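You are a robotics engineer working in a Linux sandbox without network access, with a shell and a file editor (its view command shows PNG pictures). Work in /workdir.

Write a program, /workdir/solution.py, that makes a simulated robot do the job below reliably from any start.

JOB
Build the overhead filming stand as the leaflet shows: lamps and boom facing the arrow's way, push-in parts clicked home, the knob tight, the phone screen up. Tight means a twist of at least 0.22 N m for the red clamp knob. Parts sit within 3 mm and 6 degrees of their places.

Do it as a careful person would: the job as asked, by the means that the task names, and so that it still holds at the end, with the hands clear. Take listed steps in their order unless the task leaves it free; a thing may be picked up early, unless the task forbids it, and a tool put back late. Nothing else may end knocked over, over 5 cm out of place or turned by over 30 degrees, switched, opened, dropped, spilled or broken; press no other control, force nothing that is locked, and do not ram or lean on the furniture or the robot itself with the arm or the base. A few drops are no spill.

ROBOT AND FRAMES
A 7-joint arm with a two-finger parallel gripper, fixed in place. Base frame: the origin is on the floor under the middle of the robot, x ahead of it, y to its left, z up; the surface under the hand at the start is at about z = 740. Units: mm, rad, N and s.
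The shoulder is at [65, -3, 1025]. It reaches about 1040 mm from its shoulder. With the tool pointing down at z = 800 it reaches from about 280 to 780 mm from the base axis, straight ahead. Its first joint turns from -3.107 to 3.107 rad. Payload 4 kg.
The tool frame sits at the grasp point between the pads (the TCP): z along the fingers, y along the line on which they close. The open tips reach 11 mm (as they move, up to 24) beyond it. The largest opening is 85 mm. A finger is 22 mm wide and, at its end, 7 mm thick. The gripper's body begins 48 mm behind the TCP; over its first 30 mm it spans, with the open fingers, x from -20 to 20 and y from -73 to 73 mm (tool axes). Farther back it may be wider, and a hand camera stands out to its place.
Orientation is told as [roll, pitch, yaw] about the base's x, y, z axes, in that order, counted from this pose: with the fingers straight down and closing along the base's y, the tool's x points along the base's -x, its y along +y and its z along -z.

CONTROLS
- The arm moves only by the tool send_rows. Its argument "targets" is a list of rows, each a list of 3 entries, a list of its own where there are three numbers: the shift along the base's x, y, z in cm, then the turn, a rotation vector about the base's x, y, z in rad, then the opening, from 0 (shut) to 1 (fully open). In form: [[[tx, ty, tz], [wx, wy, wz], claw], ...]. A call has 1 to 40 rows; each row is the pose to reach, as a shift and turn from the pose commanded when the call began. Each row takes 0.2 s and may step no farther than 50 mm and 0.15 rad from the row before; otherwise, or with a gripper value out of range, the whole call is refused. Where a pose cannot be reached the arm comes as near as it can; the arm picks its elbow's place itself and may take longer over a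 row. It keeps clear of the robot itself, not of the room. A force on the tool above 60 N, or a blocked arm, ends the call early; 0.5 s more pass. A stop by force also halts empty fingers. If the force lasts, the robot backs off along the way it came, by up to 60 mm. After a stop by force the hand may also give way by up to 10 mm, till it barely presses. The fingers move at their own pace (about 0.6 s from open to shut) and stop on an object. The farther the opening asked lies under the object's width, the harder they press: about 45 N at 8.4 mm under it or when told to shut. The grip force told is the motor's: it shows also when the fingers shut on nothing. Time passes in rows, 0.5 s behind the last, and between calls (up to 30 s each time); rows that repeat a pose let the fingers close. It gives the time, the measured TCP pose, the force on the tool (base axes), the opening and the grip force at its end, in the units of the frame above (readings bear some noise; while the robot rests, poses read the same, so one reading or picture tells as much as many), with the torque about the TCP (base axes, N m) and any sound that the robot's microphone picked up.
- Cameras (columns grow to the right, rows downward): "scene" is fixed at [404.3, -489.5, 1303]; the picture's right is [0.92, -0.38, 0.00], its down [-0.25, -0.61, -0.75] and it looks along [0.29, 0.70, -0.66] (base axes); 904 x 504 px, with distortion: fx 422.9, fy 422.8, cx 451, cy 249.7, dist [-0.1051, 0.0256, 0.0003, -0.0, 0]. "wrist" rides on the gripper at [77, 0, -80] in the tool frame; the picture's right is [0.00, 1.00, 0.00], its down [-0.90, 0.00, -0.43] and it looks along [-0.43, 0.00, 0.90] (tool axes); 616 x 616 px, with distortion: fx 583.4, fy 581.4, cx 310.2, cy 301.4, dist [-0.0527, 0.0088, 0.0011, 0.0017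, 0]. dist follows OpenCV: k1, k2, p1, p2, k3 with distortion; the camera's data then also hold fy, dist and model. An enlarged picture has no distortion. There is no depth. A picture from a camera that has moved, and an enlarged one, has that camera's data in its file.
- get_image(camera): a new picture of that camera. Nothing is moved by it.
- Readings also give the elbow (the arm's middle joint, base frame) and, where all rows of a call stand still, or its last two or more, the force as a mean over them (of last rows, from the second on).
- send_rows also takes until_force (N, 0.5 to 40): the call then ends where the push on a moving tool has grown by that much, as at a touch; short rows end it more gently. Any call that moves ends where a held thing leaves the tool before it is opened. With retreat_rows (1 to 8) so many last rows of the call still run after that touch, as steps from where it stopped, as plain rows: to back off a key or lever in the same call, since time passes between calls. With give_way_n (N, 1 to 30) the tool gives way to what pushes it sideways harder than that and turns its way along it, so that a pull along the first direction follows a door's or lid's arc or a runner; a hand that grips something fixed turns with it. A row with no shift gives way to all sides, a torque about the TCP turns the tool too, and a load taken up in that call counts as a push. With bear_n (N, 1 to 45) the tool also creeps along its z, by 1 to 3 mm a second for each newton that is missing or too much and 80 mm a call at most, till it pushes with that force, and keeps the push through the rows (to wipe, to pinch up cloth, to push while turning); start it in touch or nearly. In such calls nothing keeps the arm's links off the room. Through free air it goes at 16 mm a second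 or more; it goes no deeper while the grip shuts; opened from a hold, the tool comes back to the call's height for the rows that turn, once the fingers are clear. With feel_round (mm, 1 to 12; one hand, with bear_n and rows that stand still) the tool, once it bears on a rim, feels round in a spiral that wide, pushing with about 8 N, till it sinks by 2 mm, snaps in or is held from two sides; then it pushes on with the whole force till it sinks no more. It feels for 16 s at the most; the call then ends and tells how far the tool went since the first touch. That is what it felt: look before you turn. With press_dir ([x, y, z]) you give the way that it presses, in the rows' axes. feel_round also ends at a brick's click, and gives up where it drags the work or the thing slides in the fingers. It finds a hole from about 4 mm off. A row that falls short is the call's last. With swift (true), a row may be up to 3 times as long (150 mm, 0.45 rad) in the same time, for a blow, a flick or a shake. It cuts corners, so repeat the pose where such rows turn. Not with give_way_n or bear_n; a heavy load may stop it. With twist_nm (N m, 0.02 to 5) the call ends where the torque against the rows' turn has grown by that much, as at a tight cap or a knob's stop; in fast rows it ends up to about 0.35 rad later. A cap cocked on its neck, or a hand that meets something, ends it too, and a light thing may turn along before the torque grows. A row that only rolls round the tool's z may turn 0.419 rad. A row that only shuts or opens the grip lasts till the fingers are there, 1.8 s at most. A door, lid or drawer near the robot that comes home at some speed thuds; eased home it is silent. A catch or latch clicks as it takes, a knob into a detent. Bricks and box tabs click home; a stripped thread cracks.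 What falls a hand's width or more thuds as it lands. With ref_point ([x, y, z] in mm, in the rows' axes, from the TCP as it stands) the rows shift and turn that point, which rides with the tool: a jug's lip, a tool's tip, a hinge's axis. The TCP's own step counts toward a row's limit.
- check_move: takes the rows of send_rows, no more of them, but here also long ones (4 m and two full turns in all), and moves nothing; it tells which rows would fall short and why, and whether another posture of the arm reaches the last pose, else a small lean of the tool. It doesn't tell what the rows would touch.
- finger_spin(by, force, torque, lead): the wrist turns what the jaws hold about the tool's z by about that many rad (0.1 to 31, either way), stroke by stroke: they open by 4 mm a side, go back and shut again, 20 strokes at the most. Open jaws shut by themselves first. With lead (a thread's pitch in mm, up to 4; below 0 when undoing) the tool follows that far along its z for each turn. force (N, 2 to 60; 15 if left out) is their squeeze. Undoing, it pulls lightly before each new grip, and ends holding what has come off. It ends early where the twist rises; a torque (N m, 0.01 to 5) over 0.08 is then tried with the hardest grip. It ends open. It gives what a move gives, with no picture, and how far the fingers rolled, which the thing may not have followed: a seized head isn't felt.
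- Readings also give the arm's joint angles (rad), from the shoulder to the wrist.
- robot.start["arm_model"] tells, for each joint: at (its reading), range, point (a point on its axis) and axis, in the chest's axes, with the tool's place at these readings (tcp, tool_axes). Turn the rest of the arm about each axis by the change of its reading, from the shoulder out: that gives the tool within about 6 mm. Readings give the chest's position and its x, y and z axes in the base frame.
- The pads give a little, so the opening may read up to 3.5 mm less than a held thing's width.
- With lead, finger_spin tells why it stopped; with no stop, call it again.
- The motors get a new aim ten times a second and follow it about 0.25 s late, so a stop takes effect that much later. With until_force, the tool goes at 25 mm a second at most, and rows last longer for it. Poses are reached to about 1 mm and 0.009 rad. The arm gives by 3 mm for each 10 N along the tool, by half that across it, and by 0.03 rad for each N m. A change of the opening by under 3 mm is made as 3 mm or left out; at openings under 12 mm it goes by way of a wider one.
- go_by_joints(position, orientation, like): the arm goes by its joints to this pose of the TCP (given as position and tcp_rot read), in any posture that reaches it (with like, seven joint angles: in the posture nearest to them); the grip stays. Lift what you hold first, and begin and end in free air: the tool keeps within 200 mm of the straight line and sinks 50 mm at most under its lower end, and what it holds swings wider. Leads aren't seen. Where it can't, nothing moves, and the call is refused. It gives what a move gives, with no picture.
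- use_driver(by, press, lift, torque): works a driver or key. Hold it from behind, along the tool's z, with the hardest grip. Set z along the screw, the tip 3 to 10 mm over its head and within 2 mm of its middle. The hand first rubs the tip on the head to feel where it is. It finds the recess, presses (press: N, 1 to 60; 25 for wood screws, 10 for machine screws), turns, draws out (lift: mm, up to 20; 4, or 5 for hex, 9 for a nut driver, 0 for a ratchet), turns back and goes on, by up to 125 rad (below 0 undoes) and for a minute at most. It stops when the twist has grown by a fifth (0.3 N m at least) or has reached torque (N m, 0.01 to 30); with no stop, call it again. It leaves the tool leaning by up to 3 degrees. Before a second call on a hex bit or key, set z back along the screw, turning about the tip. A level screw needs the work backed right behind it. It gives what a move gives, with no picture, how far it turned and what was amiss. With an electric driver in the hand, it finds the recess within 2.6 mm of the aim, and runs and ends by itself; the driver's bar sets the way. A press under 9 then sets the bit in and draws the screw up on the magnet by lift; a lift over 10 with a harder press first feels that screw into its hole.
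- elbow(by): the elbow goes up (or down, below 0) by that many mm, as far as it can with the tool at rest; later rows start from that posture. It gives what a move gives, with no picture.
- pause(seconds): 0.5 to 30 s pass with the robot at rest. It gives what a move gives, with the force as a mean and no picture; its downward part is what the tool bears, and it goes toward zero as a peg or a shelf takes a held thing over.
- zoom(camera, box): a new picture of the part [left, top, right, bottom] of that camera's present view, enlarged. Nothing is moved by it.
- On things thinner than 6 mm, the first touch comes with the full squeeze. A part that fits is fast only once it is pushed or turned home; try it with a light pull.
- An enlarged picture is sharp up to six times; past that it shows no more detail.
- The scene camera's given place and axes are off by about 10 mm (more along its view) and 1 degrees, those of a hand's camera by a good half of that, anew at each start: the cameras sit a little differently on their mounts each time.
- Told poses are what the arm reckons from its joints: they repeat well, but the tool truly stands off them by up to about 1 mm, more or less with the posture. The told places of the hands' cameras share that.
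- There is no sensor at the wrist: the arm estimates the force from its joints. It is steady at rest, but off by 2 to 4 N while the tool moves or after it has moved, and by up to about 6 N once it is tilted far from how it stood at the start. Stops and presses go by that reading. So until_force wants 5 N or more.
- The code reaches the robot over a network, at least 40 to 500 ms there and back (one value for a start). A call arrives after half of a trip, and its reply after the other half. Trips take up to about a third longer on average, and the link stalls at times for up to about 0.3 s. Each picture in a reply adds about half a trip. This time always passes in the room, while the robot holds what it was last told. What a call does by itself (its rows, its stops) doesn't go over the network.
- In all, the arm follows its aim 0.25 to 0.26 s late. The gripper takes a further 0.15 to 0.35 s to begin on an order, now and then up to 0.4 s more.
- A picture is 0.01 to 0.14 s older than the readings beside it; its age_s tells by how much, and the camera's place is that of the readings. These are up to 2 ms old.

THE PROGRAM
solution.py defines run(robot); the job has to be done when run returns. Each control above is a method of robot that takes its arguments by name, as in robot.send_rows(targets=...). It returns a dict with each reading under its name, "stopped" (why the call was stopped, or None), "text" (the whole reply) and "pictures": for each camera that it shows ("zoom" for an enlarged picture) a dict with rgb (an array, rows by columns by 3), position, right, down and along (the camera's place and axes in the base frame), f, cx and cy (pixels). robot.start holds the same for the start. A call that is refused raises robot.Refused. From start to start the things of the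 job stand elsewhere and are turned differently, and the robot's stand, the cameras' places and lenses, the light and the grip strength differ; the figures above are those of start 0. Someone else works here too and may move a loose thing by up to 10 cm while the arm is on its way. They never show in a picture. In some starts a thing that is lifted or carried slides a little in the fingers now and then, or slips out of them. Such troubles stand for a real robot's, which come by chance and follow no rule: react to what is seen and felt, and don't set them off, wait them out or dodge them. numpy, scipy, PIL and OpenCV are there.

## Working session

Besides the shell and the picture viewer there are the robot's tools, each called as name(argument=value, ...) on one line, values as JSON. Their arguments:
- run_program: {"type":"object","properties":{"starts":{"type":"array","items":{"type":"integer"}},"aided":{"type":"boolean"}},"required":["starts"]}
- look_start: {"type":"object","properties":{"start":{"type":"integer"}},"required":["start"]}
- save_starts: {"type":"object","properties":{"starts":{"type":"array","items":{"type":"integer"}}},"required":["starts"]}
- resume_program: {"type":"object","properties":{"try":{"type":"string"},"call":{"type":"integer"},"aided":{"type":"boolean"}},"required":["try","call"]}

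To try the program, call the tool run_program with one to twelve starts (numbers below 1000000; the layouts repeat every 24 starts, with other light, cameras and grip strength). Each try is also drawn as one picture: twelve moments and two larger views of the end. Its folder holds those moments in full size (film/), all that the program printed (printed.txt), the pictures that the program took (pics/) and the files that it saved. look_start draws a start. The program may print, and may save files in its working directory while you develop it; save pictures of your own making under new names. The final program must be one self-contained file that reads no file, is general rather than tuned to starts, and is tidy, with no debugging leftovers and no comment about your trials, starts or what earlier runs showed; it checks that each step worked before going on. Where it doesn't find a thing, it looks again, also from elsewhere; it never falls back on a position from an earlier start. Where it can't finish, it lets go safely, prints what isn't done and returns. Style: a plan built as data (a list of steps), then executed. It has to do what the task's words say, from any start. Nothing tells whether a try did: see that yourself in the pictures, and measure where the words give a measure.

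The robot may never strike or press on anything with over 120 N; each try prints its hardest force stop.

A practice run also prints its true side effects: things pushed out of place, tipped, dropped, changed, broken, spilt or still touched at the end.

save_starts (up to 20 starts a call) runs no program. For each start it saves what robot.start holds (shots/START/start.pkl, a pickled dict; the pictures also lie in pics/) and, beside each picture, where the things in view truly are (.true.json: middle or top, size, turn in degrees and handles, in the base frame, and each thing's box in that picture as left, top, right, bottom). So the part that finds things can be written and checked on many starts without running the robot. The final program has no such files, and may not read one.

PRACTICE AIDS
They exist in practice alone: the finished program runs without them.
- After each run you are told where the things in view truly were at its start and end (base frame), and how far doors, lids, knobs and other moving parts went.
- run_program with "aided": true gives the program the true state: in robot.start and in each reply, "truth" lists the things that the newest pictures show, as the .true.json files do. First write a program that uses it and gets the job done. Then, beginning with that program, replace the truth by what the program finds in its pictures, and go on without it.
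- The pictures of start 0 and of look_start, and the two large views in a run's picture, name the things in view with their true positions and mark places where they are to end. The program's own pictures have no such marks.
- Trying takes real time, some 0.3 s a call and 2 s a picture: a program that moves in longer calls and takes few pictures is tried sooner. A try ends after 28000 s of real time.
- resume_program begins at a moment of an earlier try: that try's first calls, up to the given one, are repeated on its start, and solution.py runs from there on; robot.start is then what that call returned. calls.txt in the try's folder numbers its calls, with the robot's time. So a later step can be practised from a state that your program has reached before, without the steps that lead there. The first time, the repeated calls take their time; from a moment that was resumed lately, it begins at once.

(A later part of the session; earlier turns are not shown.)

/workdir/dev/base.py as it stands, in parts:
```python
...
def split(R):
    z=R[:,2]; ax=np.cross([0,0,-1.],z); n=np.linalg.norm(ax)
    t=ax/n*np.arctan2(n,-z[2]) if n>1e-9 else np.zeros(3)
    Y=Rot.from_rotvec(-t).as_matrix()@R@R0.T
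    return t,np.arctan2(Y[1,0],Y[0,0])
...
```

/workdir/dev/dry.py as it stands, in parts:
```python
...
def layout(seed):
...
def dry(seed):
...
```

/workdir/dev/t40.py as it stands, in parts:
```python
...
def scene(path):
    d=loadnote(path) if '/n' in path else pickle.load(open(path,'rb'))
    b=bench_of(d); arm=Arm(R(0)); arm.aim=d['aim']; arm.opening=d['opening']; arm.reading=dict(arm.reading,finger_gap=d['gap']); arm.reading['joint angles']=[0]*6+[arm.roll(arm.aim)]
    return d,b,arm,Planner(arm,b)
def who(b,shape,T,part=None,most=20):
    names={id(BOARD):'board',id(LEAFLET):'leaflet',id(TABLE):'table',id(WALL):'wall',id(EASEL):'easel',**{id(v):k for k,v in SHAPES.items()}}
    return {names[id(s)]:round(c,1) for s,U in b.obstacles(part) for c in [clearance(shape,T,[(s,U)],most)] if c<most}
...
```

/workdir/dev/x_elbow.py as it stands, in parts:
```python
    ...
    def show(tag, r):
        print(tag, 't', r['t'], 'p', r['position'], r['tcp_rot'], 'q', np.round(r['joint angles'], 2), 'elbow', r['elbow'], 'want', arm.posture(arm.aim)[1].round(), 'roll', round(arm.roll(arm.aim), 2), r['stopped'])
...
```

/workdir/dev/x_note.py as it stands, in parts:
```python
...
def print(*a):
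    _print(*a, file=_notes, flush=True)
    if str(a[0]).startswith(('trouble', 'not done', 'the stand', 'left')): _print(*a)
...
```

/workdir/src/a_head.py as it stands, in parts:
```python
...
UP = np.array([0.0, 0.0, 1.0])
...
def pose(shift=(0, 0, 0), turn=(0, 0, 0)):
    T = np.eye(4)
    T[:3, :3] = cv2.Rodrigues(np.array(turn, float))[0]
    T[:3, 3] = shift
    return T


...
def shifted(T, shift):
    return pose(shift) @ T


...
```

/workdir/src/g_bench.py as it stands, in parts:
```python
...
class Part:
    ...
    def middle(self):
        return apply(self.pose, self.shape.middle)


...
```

```bash
cd /workdir; export OMP_NUM_THREADS=1 OPENBLAS_NUM_THREADS=1; (nohup python3 dev/dry.py 15 40 > dev/dry_a.txt 2>&1 &); cat > dev/t56.py <<'E'
exec(open('/workdir/dev/dry.py').read().split("if __name__=='__main__':\n    for seed")[0])
for s in (14,42,45,49):
    b,base=layout(s); print(s,show(b.board),show(b.leaflet))
    for p in b.parts[1:]: print('   ',p.kind,p.middle.round(),'tilt',np.degrees(np.arccos(min(1,p.pose[2,2]))).round(),who(b,p.shape,shifted(p.pose,4*UP),p,25))
d,b,arm,pl=scene('dev/dry_42.pkl')
for p in b.parts[1:]: print('   ',p.kind,p.fitted,p.middle.round(),show(p.pose))
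E
python3 dev/t56.py
```

```text
14 [575.17 144.53 750.14] rpy [  0.16   0.04 -89.86] [769.94 106.35 743.75] rpy [ 60.16  -0.   -89.91]
    cradle [546.  -6. 762.] tilt 2.0 {'board': np.float64(4.3), 'table': np.float64(4.3)}
    boom [706. -33. 779.] tilt 0.0 {'board': np.float64(5.0), 'table': np.float64(5.0)}
    phone [ 556. -184.  763.] tilt 0.0 {'board': np.float64(4.2), 'table': np.float64(13.2)}
    knob [554. 253. 757.] tilt 0.0 {'board': np.float64(1.2), 'weight': np.float64(14.8), 'column': np.float64(6.4), 'table': np.float64(3.8)}
    weight [446. 308. 752.] tilt 14.0 {'board': np.float64(2.4), 'table': np.float64(2.4)}
    weight [511. 292. 757.] tilt 0.0 {'board': np.float64(3.5), 'knob': np.float64(14.8), 'table': np.float64(3.5)}
    lamp [919. 319. 753.] tilt 87.0 {'table': np.float64(4.3), 'easel': np.float64(1.4)}
    lamp [637. 360. 795.] tilt 0.0 {'board': np.float64(2.9), 'table': np.float64(2.9)}
    column [598. 242. 834.] tilt 0.0 {'board': np.float64(3.5), 'foot': np.float64(24.2), 'knob': np.float64(6.0), 'table': np.float64(3.5)}
    microphone [714. 278. 792.] tilt 0.0 {'board': np.float64(3.6), 'table': np.float64(3.6)}
42 [624.76  -6.39 749.94] rpy [ -0.12   0.07 -89.96] [819.4  -45.33 742.68] rpy [ 59.88   0.01 -90.08]
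    cradle [ 591. -182.  762.] tilt 3.0 {'board': np.float64(3.5), 'table': np.float64(3.5)}
    boom [ 729. -241.  779.] tilt 0.0 {'board': np.float64(5.9), 'table': np.float64(5.9)}
    phone [ 605. -334.  763.] tilt 0.0 {'board': np.float64(4.3), 'table': np.float64(13.3)}
    knob [404.  89. 749.] tilt 0.0 {'table': np.float64(4.1)}
    weight [504. 206. 754.] tilt 14.0 {'board': np.float64(2.4), 'table': np.float64(2.4)}
    weight [380. 206. 749.] tilt 0.0 {'table': np.float64(3.9)}
    lamp [647. 494. 752.] tilt 87.0 {'table': np.float64(3.8)}
    lamp [756. 184. 796.] tilt 0.0 {'board': np.float64(4.2), 'table': np.float64(4.2)}
    column [722. -52. 833.] tilt 0.0 {'board': np.float64(3.8), 'foot': np.float64(15.3), 'microphone': np.float64(12.4), 'table': np.float64(3.8)}
    microphone [738. -18. 791.] tilt 0.0 {'board': np.float64(3.4), 'column': np.float64(12.4), 'table': np.float64(3.4)}
45 [575.78  44.1  749.75] rpy [ -0.11   0.06 -90.01] [775.04  18.92 742.49] rpy [ 59.88   0.03 -91.01]
    cradle [ 556. -178.  763.] tilt 0.0 {'board': np.float64(0.1), 'boom': np.float64(9.9), 'table': np.float64(5.7)}
    boom [ 646. -111.  776.] tilt 0.0 {'board': np.float64(3.7), 'leaflet': np.float64(15.2), 'cradle': np.float64(9.9), 'weight': np.float64(11.5), 'column': np.float64(16.0), 'table': np.float64(3.7), 'easel': np.float64(15.2)}
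    phone [ 556. -285.  762.] tilt 0.0 {'board': np.float64(3.1), 'table': np.float64(12.1)}
    knob [555. 153. 757.] tilt 0.0 {'board': np.float64(1.2), 'weight': np.float64(18.7), 'table': np.float64(3.8)}
    weight [499. 136. 756.] tilt 0.0 {'board': np.float64(3.1), 'foot': np.float64(17.4), 'knob': np.float64(18.7), 'table': np.float64(3.1)}
    weight [523. -78. 757.] tilt 0.0 {'board': np.float64(3.8), 'boom': np.float64(11.4), 'column': np.float64(19.9), 'table': np.float64(3.8)}
    lamp [732. 273. 788.] tilt 3.0 {'board': np.float64(3.1), 'table': np.float64(3.1)}
    lamp [611. 298. 759.] tilt 86.0 {'board': np.float64(3.2), 'table': np.float64(3.2)}
    column [576. -66. 834.] tilt 0.0 {'board': np.float64(4.2), 'foot': np.float64(24.7), 'boom': np.float64(16.0), 'weight': np.float64(19.9), 'table': np.float64(4.2)}
    microphone [697. 145. 791.] tilt 0.0 {'board': np.float64(0.6), 'table': np.float64(3.6)}
49 [574.51  -6.24 750.24] rpy [  0.01   0.05 -89.97] [767.96 -70.57 743.33] rpy [ 60.01   0.01 -87.33]
    cradle [ 447. -212.  757.] tilt 19.0 {'board': np.float64(2.8), 'table': np.float64(2.8)}
    boom [ 708. -226.  777.] tilt 0.0 {'board': np.float64(3.7), 'leaflet': np.float64(20.2), 'table': np.float64(3.7), 'easel': np.float64(17.8)}
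    phone [ 555. -334.  764.] tilt 0.0 {'board': np.float64(4.6), 'table': np.float64(13.5)}
    knob [554. 102. 757.] tilt 0.0 {'board': np.float64(1.2), 'table': np.float64(3.8)}
    weight [ 518. -141.  758.] tilt 0.0 {'board': np.float64(4.6), 'table': np.float64(4.6)}
    weight [331.  54. 749.] tilt 8.0 {'table': np.float64(2.6)}
    lamp [919. 168. 752.] tilt 87.0 {'table': np.float64(4.3), 'easel': np.float64(4.1)}
    lamp [731. 223. 789.] tilt 3.0 {'board': np.float64(3.1), 'table': np.float64(3.1)}
    column [736. -82. 825.] tilt 0.0 {'board': np.float64(0.2), 'leaflet': np.float64(19.6), 'table': np.float64(0.2), 'easel': np.float64(20.1)}
    microphone [691.  79. 792.] tilt 0.0 {'board': np.float64(3.8), 'table': np.float64(3.8)}
    cradle False [ 591. -182.  762.] [ 590.86 -182.77  750.06] rpy [-2.94  1.73 44.94]
    boom False [ 729. -241.  779.] [ 733.64 -217.87  751.64] rpy [  -0.01   -0.09 -101.11]
    phone False [ 605. -334.  763.] [ 604.91 -334.43  758.95] rpy [ -0.17  -0.01 -90.03]
    knob False [404.  89. 749.] [404.45  88.7  741.64] rpy [ -0.03   0.04 176.4 ]
    weight False [504. 206. 754.] [506.06 205.75 747.54] rpy [  0.01 -14.23  -4.07]
    weight False [380. 206. 749.] [380.33 205.8  741.61] rpy [ 0.03  0.09 27.95]
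    lamp False [439. 353. 752.] [462.51 313.66 751.94] rpy [-59.96 -90.     0.  ]
    lamp False [756. 184. 796.] [756.62 184.41 750.14] rpy [  -0.02    0.   -176.22]
    column False [722. -52. 833.] [722.42 -52.37 749.51] rpy [ 0.02  0.   40.09]
    microphone True [582.  34. 805.] [581.76  33.56 763.08] rpy [ -0.12   0.07 -89.96]<sys>:0: UserWarning: Gimbal lock detected. Setting third angle to zero since it is not possible to uniquely determine all angles.
```

```bash
cd /workdir; pgrep -af dry.py; cat dev/dry_a.txt | tail -40; ls src dev old
```

```text
dev:
a.png
b.png
base.py
bench0.pkl
bench1.pkl
bench10.pkl
bench11.pkl
bench2.pkl
bench3.pkl
bench4.pkl
bench5.pkl
bench6.pkl
bench7.pkl
bench8.pkl
bench9.pkl
build.py
c.png
calib.pkl
dry.py
dry_14.pkl
dry_42.pkl
dry_a.txt
dry_b.txt
e60.py
e61.py
ed.py
g_018_start0002.png
g_018_start10006.png
g_018_start10008.png
g_018_start10041.png
g_018_start9002.png
geo.py
kin.py
lib.py
lint.py
m1.png
mont.py
o1.txt
o2.txt
t1.py
t10.py
t11.py
t12.py
t13.py
t14.py
t15.py
t2.py
t20.py
t21.py
t22.py
t23.py
t3.py
t30.py
t31.py
t32.py
t33.py
t34.py
t35.py
t36.py
t4.py
t40.py
t41.py
t42.py
t43.py
t44.py
t45.py
t46.py
t47.py
t48.py
t49.py
t5.py
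t50.py
t51.py
t52.py
t53.py
t54.py
t55.py
t56.py
t6.py
t7.py
t8.py
t9.py
truth.py
x_deep.py
x_elbow.py
x_knob.py
x_note.py
x_pop.py
x_survey.py

old:
final_035.py
i_job_draft.py
solution_018.py
src_018
src_020
src_026
src_033
src_034
src_035
src_040
src_ctx2

src:
a_head.py
b_solids.py
c_models.py
d_view.py
e_search.py
e_search2.py
f_arm.py
g_bench.py
h_plan.py
i_scout.py
j_job.py
```

```bash
cd /workdir; cat src/j_job.py
```

```text
# ---------------------------------------------------------------- the job

@dataclass(frozen=True)
class Step:
    """Puts a part at a seat in the frame of an earlier step's part.

    The part goes depth mm in. The hand leaves it short mm above the seat, and finish names what takes it home.
    """
    name: str
    kind: str
    host: str
    seat: tuple
    depth: float
    finish: str = None
    short: float = 0.0


PLAN = [
    Step("microphone", "microphone", "foot", (-40, -43, 13), 12, "press"),
    Step("left lamp", "lamp", "foot", (44, 45, 13), 12, "press"),
    Step("right lamp", "lamp", "foot", (44, -45, 13), 12, "press"),
    Step("column", "column", "foot", (8, 0, 12), 28, "press"),
    Step("boom", "boom", "column", (0, 0, 141), 26),
    Step("knob", "knob", "column", (0, 0, 161), 6.5, "screw", 5.5),
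    Step("lower weight", "weight", "boom", (PIN, 0, 20), 34),
    Step("upper weight", "weight", "boom", (PIN, 0, 34), 20),
    Step("cradle", "cradle", "boom", (SLOT, 0, 8), 12, "press", 4.5),
    Step("phone", "phone", "cradle", (0, 0, 17), 6.5),
]
ATTEMPTS = 8
AWKWARD = 1.3
TOPS = {"microphone": 84, "lamp": 92, "column": 167.5, "knob": 14, "cradle": 17}
PUSHES = (13, 17, 21, 25, 29, 33, 38)
THREAD_LEAD = 1.25 / (2 * PI)
SNUG, TIGHT = 0.15, 0.32
STRONG_DOUBT = 1.3
PRELOAD = 4.5


def alike(kind, seat):
    """The poses that are as right for a part as its seat."""
    return [seat @ spin(angle) for angle in round_about(FOLDS[kind] or 12)]


def misfit(kind, seat, T):
    """How far a part's pose is off its seat: sideways and upwards in mm, and in rad."""
    D = inverse(seat) @ T
    yaw = wrap(FOLDS[kind] * heading(D[:3, 0])) / max(FOLDS[kind], 1)
    return length(D[:2, 3]), D[2, 3], float(np.hypot(yaw, length(swing(UP, D[:3, 2]))))


class Builder:
    """Carries out steps. stand holds the parts that are at their seats, by their steps' names."""

    def __init__(self, scout):
        self.scout, self.arm, self.bench, self.planner = scout, scout.arm, scout.bench, scout.planner
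        self.stand = {"foot": self.bench.foot}
        self.checked, self.parked = {}, set()
        self.grasp = None

    def seat(self, step):
        return self.stand[step.host].pose @ pose(step.seat)

    def perches(self, step):
        """Places round a seat and above it where a part that slips on its way in may come to rest."""
        return [apply(self.seat(step), (x, y, z)) for x, y in rect(TILE, TILE) for z in np.arange(0, step.depth + 8, 6)]

    # ------------------------------------------------------------ taking and leaving

    def close_on(self, part, grasp):
        """Looks once more from close by, then closes the fingers on a part."""
        arm, self.grasp = self.arm, grasp
        arm.opening = grasp.opening
        self.planner.go(backed(part.pose @ grasp.grip, BACK_OFF))
        view = arm.look()
        T, worth = self.bench.refit(part, part.pose, [view], FINE[:-1], (np.eye(3), (1, 1, 0.5, 0.01, 0.01, 0.03)))
        note("before grasp", part, T, worth, [view])
        if worth < 0.8 * LEAST_MERIT:
            raise Trouble(f"the {part.kind} is not where it was")
        part.pose = T
        if arm.line(part.pose @ grasp.grip, until_force=10):
            raise Trouble("the hand met something")
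        arm.open_to(0)
        if not grasp.hold.width - 4 < arm.gap < max(grasp.widest, grasp.hold.width) + 2.5 + 15 * grasp.skew:
            raise Trouble(f"the fingers closed to {arm.gap} mm on the {part.kind}")
        arm.load, arm.width, arm.grip = part, grasp.hold.width, grasp.held

    def take(self, part, grasp):
        self.close_on(part, grasp)
        self.arm.line(shifted(self.arm.aim, LIFT * UP))

    def measure(self, host=None, doubt=1.07):
        """Fits the held part and its host in one picture; tells if that worked.

        The part is taken to have slid in the fingers, or to have swung in them, only if that fits
        the picture better; for a swing, by the factor doubt.
        """
        arm, bench, part = self.arm, self.bench, self.arm.load
        view = arm.look(apply(arm.aim @ inverse(arm.grip), part.shape.corners), 22)
        tool = view.hand[0][1]

        def best(guesses, reaches, slide, swing):
            slack = tool[:3, :3], (slide, 0.7, slide, 0.01, swing, 0.015)
            return max((bench.refit(part, guess, [view], reaches, slack) for guess in guesses), key=second)

        part.pose = tool @ inverse(arm.grip)
        T, worth = best([part.pose], FINE, 1, 0.015)
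        slid = best([shifted(T, by * unit(tool[:3, 2] - UP)) for by in range(-4, 21, 4)], (4, 3, *FINE), 4, 0.015)
        T, worth = slid if slid[1] > 1.07 * worth else (T, worth)
        swings = [turned(T, by * tool[:3, 1], tool[:3, 3]) for by in (0, 0.12, -0.12, 0.3, -0.3)]
        swung = best(swings, (4, 3, *FINE), 3, 0.15)
        ring = 8.2 * np.c_[disc(2, 8), np.ones(8)]
        end_hidden = part.kind in TALL and part.shape.hides(apply(inverse(T), view.pose[:3, 3]), ring).all()
        T, worth = swung if swung[1] > (STRONG_DOUBT if end_hidden else doubt) * worth else (T, worth)
        note("in hand", part, T, worth, [view])
        if worth < 0.7 * LEAST_MERIT:
            return False
        part.pose, arm.grip = T, inverse(T) @ tool
        if host:
            T, worth = bench.refit(host, host.pose, [view], FINE, (np.eye(3), (1, 1, 0.3, 0.001, 0.001, 0.004)))
            note("host", host, T, worth, [view])
            share, seen = agreement(host.shape, T, [view], bench.things(host))
            host.pose = T if share > 0.55 and seen > 45 else host.pose
        return True

    def let_go(self, wider=14.0):
        arm = self.arm
        arm.load.pose, arm.load = arm.tool @ inverse(arm.grip), None
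        arm.open_to(arm.gap + wider)
        arm.line(backed(arm.aim, BACK_OFF))

    def set_down(self, seat):
        """Puts the held part down on the table. The cradle's wide ends need the fingers well out of their way."""
        arm = self.arm
        self.planner.go(shifted(seat @ arm.grip, HOVER * UP))
        if not self.grasp.skew:
            self.measure()
        if not arm.line(shifted(seat @ arm.grip, 6 * UP), until_force=7):
            arm.line(shifted(seat @ arm.grip, -4 * UP), step=3, until_force=6)
        self.let_go(OPEN if arm.load.kind == "cradle" else 14)

    def park(self, part, most=np.inf):
        """Moves a part to an open spot, if that costs less than most."""
        grasp = self.planner.parking(part, most)
        note("park", part.kind, grasp)
        if grasp:
            self.take(part, grasp)
            self.set_down(grasp.seat)
            self.parked.add(part)
        return grasp

    def drag(self, part):
        """Draws a part into the open with a finger tip; tells whether there was a way to try that."""
        arm, found = self.arm, self.planner.dragging(part)
        note("drag", part.kind, found)
        if found:
            touch, way = found
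            arm.opening = OPEN
            self.planner.go(shifted(touch, 15 * UP))
            arm.line(shifted(touch, -6 * UP), step=3, until_force=6)
            arm.bear(8, 30, slide=way)
            arm.line(shifted(arm.aim, 25 * UP))
            part.pose = shifted(part.pose, way)
        return bool(found)

    # ------------------------------------------------------------ looking ahead

    def later_cost(self, part, steps):
        """What taking a part will cost once the steps before its own have made the stand bigger."""
        future = copy.copy(self.bench)
        last = max(k for k, step in enumerate(steps) if step.kind == part.kind)
        gone = {step.kind for step in steps[:last]} - {part.kind}
        future.parts = [other for other in self.bench.parts if other.fitted or other.kind not in gone]
        poses = {name: other.pose for name, other in self.stand.items()}
        for step in steps[:last]:
            poses[step.name] = poses[step.host] @ pose(step.seat)
            future.parts.append(Part(step.kind, poses[step.name], True))
        step = steps[last]
        seats = alike(part.kind, poses[step.host] @ pose(step.seat))
        grasp = Planner(self.arm, future).grasp(part, seats, step.depth, step.short, 3 * AWKWARD)
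        return grasp.cost if grasp else np.inf

    def clear_ahead(self, steps):
        """Parks the parts that the growing stand would keep the hand from."""
        later = {step.kind for step in steps} - {*TALL, steps[0].kind}
        for part in self.bench.loose():
            if part.kind not in later or part.pose is None or length(self.checked.get(part, np.inf) - part.middle) < 6:
                continue
            cost = self.later_cost(part, steps)
            note("ahead", part.kind, cost)
            if cost <= AWKWARD:
                self.checked[part] = part.middle
            elif cost == np.inf or self.planner.parking(part, min(cost - 0.5, 2 * AWKWARD)):
                if any(part.pose is not None and self.scout.locate(part) for _ in range(3)):
                    cost = self.later_cost(part, steps)
                    if cost > AWKWARD:
                        self.park(part, min(cost - 0.5, 2 * AWKWARD))

    # ------------------------------------------------------------ putting a part in

    def choose(self, step):
        """A part for the step and a grasp that takes it to its seat, after parking it if need be."""
        for _ in range(6):
            if not self.bench.loose(step.kind):
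                self.scout.seek(None, self.perches(step))
            if not self.bench.loose(step.kind):
                raise Trouble(f"no {step.kind} was found")
            if not all(part.pose is not None and self.scout.locate(part) for part in self.bench.loose(step.kind)):
                continue
            choices = [(part, self.planner.grasp(part, alike(step.kind, self.seat(step)), step.depth, step.short))
                       for part in self.bench.loose(step.kind)]
            part, grasp = min(choices, key=lambda choice: choice[1].cost if choice[1] else np.inf)
            note("grasp", grasp)
            if not grasp:
                if not any(self.park(part, 3 * AWKWARD) or self.drag(part) or self.park(part) for part, _ in choices):
                    break
            elif grasp.cost < 2 * AWKWARD or part in self.parked or not self.park(part, grasp.cost - AWKWARD):
                turn = inverse(self.seat(step)) @ grasp.seat
                part.pose, grasp.grip, grasp.held = part.pose @ inverse(turn), turn @ grasp.grip, turn @ grasp.held
                return part, grasp
        raise Trouble(f"no way to take the {step.kind}")

    def insert(self, step):
        """Lines the held part up over its seat and slides it in.

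        If it stays on the rim the hand feels for the hole, unless it holds the part so far out that this would tip it.
        """
        arm, part, host = self.arm, self.arm.load, self.stand[step.host]

        def above(height):
            return shifted(self.seat(step) @ arm.grip, height * UP)

        def height():
            return arm.tool[2, 3] - above(0)[2, 3]

        pressed = step.finish == "press"
        rim = step.short + (max(3, (step.depth - step.short) / 2) if pressed else 3)
        over = above(step.depth + HOVER)
        self.planner.go(over if step.host == "foot" else over @ pose((0, 35, 0)))
        for spiral in (4, 5, 7):
            if not self.measure(host):
                raise Trouble(f"the {step.kind} is not seen in the hand")
            arm.line(above(step.depth + HOVER))
            arm.line(above(step.depth + 4), until_force=7)
            self.measure(host, STRONG_DOUBT)
            arm.line(above(step.depth + 2), until_force=7)
            arm.line(above(step.short - 2), step=5, until_force=7)
            note("lowered", height())
            if height() > rim and length(self.grasp.hold.centre[:2]) < 20:
                arm.bear(12, 5, feel_round=spiral)
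                arm.line(arm.tool)
                note("felt", height())
            self.measure(host, STRONG_DOUBT)
            aside, up, turn = misfit(step.kind, self.seat(step), part.pose)
            note("misfit", aside, up, turn)
            if -6 < up < rim + 0.5 and aside < 2 + 6 * pressed and turn < 0.1 + 0.1 * pressed:
                return
            arm.line(shifted(arm.aim, (step.depth - height() + HOVER) * UP))
        raise Trouble(f"the {step.kind} did not go in")

    def push(self, part, way=-UP):
        """Pushes on a part's top with the shut finger tips, harder and harder until something clicks."""
        arm, snaps = self.arm, self.arm.snaps
        touch = self.planner.touch(apply(part.pose, (0, 0, TOPS[part.kind])))
        way = unit(way - SPLAY * unit(touch[:3, 3] * [1, 1, 0]))
        arm.open_to(0)
        self.planner.go(shifted(touch, 25 * UP))
        arm.look()
        arm.line(shifted(touch, 5 * UP), until_force=7)
        arm.line(shifted(touch, -7 * UP), step=4, until_force=7)
        for force in PUSHES:
            if arm.snaps == snaps:
                arm.bear(force, 12, way)
                note("pressed", force, arm.tool[2, 3] - touch[2, 3], arm.snaps, arm.pops)
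        arm.line(shifted(arm.aim, (touch[2, 3] + 40 - arm.aim[2, 3]) * UP))
        arm.open_to(OPEN)

    def clicked(self):
        """Whether all the push-in parts of the stand are home."""
        return self.arm.snaps - self.arm.pops >= sum(step.finish == "press" for step in PLAN if step.name in self.stand)

    def secure(self):
        """Pushes the column home again if work on the boom has levered it out."""
        if not self.clicked() and "column" in self.stand:
            self.push(self.stand.get("knob", self.stand["column"]))
        return self.clicked()

    def press(self, step, part):
        """Clicks a part home. On the boom the push slants towards the column, to spare that some of the leverage."""
        if not self.clicked():
            self.push(part, -UP - 0.2 * (step.host == "boom") * self.seat(step)[:3, 0])
        if not self.secure():
            self.stand.pop(step.name).fitted = False
            raise Trouble(f"the {part.kind} did not click")

    def roll(self, angle, axis, sink=0.0, stride=0.09, **options):
        """Turns the tool about an upright axis while it sinks."""
        start, count = self.arm.aim, int(abs(angle) / stride) + 1
        return self.arm.send([shifted(turned(start, angle * u * UP, axis), -sink * u * UP)
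                              for u in np.arange(1, count + 1) / count], **options)

    def stroke(self, axis, level, home, at_ease):
        """Turns the gripped knob on till it is tight or the wrist's turn is used up; gives the tool's new level.

        The hand leans on the knob, or the twist would work the column out of its socket. As a stop by torque
        takes that push away, the last turns go in short steps, with the twist read after each.
        """
        arm, twists, stopped = self.arm, [0, 0], True
        while arm.reading["joint angles"][6] > -2.2 and min(twists[-2:]) < TIGHT + 0.04 and len(twists) < 40:
            if stopped:
                arm.line(shifted(arm.aim, (level - PRELOAD - arm.aim[2, 3]) * UP))
            free = min(PI, arm.reading["joint angles"][6] + 2.3, (level - home - 1) / THREAD_LEAD)
            if max(twists[-2:]) > SNUG:
                stopped = self.roll(-0.04, axis, stride=0.015)
            else:
                sink = np.clip(level - home, 0, THREAD_LEAD * max(free, 0.2))
                stopped = self.roll(-max(free, 0.2), axis, sink, **({"twist_nm": 0.45} if free > 0.2 else {}))
                level -= sink
            twists.append(arm.twist - at_ease)
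        note("twists", np.round(twists[2:], 2), arm.reading["wrist_force"][2])
        return level

    def screw(self, step, part):
        """Turns the knob down stroke by stroke.

        The torque reading wanders while the arm moves, but its fall as the fingers open is the true twist.
        Below the level home the finger tips may rub on the boom, so a twist felt there does not count.
        """
        arm, seat = self.arm, self.seat(step)
        if not arm.load:
            grasp = self.planner.grasp(part, [part.pose], 0)
            if not grasp:
                raise Trouble("no way to take the knob")
            self.close_on(part, grasp)
        arm.load, axis, level, at_ease = None, seat[:3, 3], arm.tool[2, 3], [arm.twist]
        home = max((seat @ grip)[2, 3] for grip in (arm.grip, self.grasp.held))
        for _ in range(20):
            level = self.stroke(axis, level, home, np.median(at_ease))
            if abs(arm.gap - arm.width) > 4:
                break
            held = arm.twist
            arm.open_to(arm.width + 12)
            at_ease.append(arm.twist)
            note("stroke", held - arm.twist, arm.pops, arm.tool[:3, 3] - (seat @ arm.grip)[:3, 3], arm.reading["wrist_force"], arm.gap)
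            if held - arm.twist > TIGHT and level > home - 1:
                arm.line(backed(arm.aim, BACK_OFF))
                return
            level = max(level, home)
            arm.line(shifted(arm.aim, np.r_[axis[:2], level] - arm.aim[:3, 3]))
            self.roll(np.round((1.5 - arm.reading["joint angles"][6]) / (PI / 6)) * PI / 6, axis, stride=0.3)
            arm.open_to(0)
        raise Trouble("the knob did not get tight")

    # ------------------------------------------------------------ a whole step

    def confirm(self, step, part, slack=0.0):
        """Looks whether a part sits at its seat. If it does not, it counts as loose again."""
        seat = self.seat(step)
        if not FOLDS[step.kind] and part.pose is not None:
            seat = seat @ spin(heading((inverse(seat) @ part.pose)[:3, 0]))
        part.pose = T = self.scout.inspect(part, seat)
        if T is not None:
            aside, up, turn = misfit(step.kind, self.seat(step), T)
            note("result", aside, up, turn)
        guided, pressed = step.kind != "phone", step.finish == "press"
        part.fitted = T is not None and aside < 2.5 + guided and abs(up) < 2.5 + slack + pressed and turn < 0.09
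        if part.fitted:
            part.pose = T if slack or step.kind in ("boom", "cradle") else halfway(T, seat)
            self.stand[step.name] = part
        else:
            self.stand.pop(step.name, None)
        return part.fitted

    def perform(self, steps):
        step = steps[0]
        if step.name not in self.stand:
            self.clear_ahead(steps)
            part, grasp = self.choose(step)
            aside, up, turn = misfit(step.kind, self.seat(step), part.pose)
            threaded = step.finish == "screw" and aside < 3 and abs(up) < step.short + 3 and turn < 0.15
            if not threaded:
                self.take(part, grasp)
                self.insert(step)
            self.stand[step.name], part.fitted = part, True
            if step.finish != "screw":
                self.let_go()
        part = self.stand[step.name]
        if step.finish:
            getattr(self, step.finish)(step, part)
        if not self.secure():
            raise Trouble("the column is not home")
        if not self.confirm(step, part):
            raise Trouble(f"the {step.name} is not in its place")

    def recover(self, step):
        """Frees the hand after a trouble, and looks what has become of the part."""
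        arm, place = self.arm, self.arm.tool[:3, 3]
        part = arm.load or self.stand.get(step.name)
        arm.width = 0
        arm.send([arm.aim] * 4)
        if arm.load and not part.fitted and arm.gap > 4:
            arm.width = arm.gap
            arm.line(shifted(arm.aim, (step.depth + LIFT) * UP), until_force=15)
            self.grasp.held = arm.grip
            rests = self.planner.rests(part, self.grasp, self.planner.open_spots(part))
            seat = self.planner.placing(part, self.grasp, rests, 0, 0)[1]
            if seat is None:
                raise Trouble(f"no place to put the {part.kind} down")
            return self.set_down(seat)
        arm.load = None
        if arm.opening < arm.gap + 5:
            arm.open_to(arm.gap + 14)
        arm.line(backed(arm.aim, BACK_OFF), until_force=15)
        arm.open_to(OPEN)
        if part and not part.fitted:
            part.pose = None
        part = part or next((lost for lost in self.bench.missing() if lost.kind == step.kind), None)
        if part and part.kind == step.kind:
            self.confirm(step, part, step.short + 2)
        if self.bench.missing():
            self.scout.seek(place, self.perches(step))

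    def attempt(self, action, *arguments):
        try:
            action(*arguments)
            return True
        except (Trouble, ValueError, cv2.error, self.arm.robot.Refused) as trouble:
            print(f"trouble: {trouble}")
            note("why", "" if isinstance(trouble, Trouble) else _tb.format_exc())
            return False

    def build(self, steps):
        """Works through the steps; gives those that are not done."""
        for k, step in enumerate(steps):
            note("STEP", PLAN.index(step))
            for _ in range(ATTEMPTS):
                if self.attempt(self.perform, steps[k:]):
                    break
                if not any(self.attempt(self.recover, step) for _ in range(3)):
                    return steps[k:]
            else:
                return steps[k:]
        return []

    def withdraw(self):
        """Sets down what the hand may still hold, right where it is, and takes the hand away."""
        arm = self.arm
        if arm.load:
            arm.width = 0
            arm.line(shifted(arm.aim, -300 * UP), until_force=7)
            self.let_go()
        arm.open_to(OPEN)
        self.planner.go(self.planner.vantage(apply(self.bench.foot.pose, (0, 0, 100)), 450, -0.3, 0.5))


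def run(robot):
    left = PLAN
    try:
        builder = Builder(Scout(Arm(robot)))
        left = builder.build(PLAN)
        builder.withdraw()
    except (Trouble, ValueError, cv2.error, robot.Refused) as trouble:
        print(f"trouble: {trouble}")
    print("not done: " + ", ".join(step.name for step in left) if left else "the stand is built")
```

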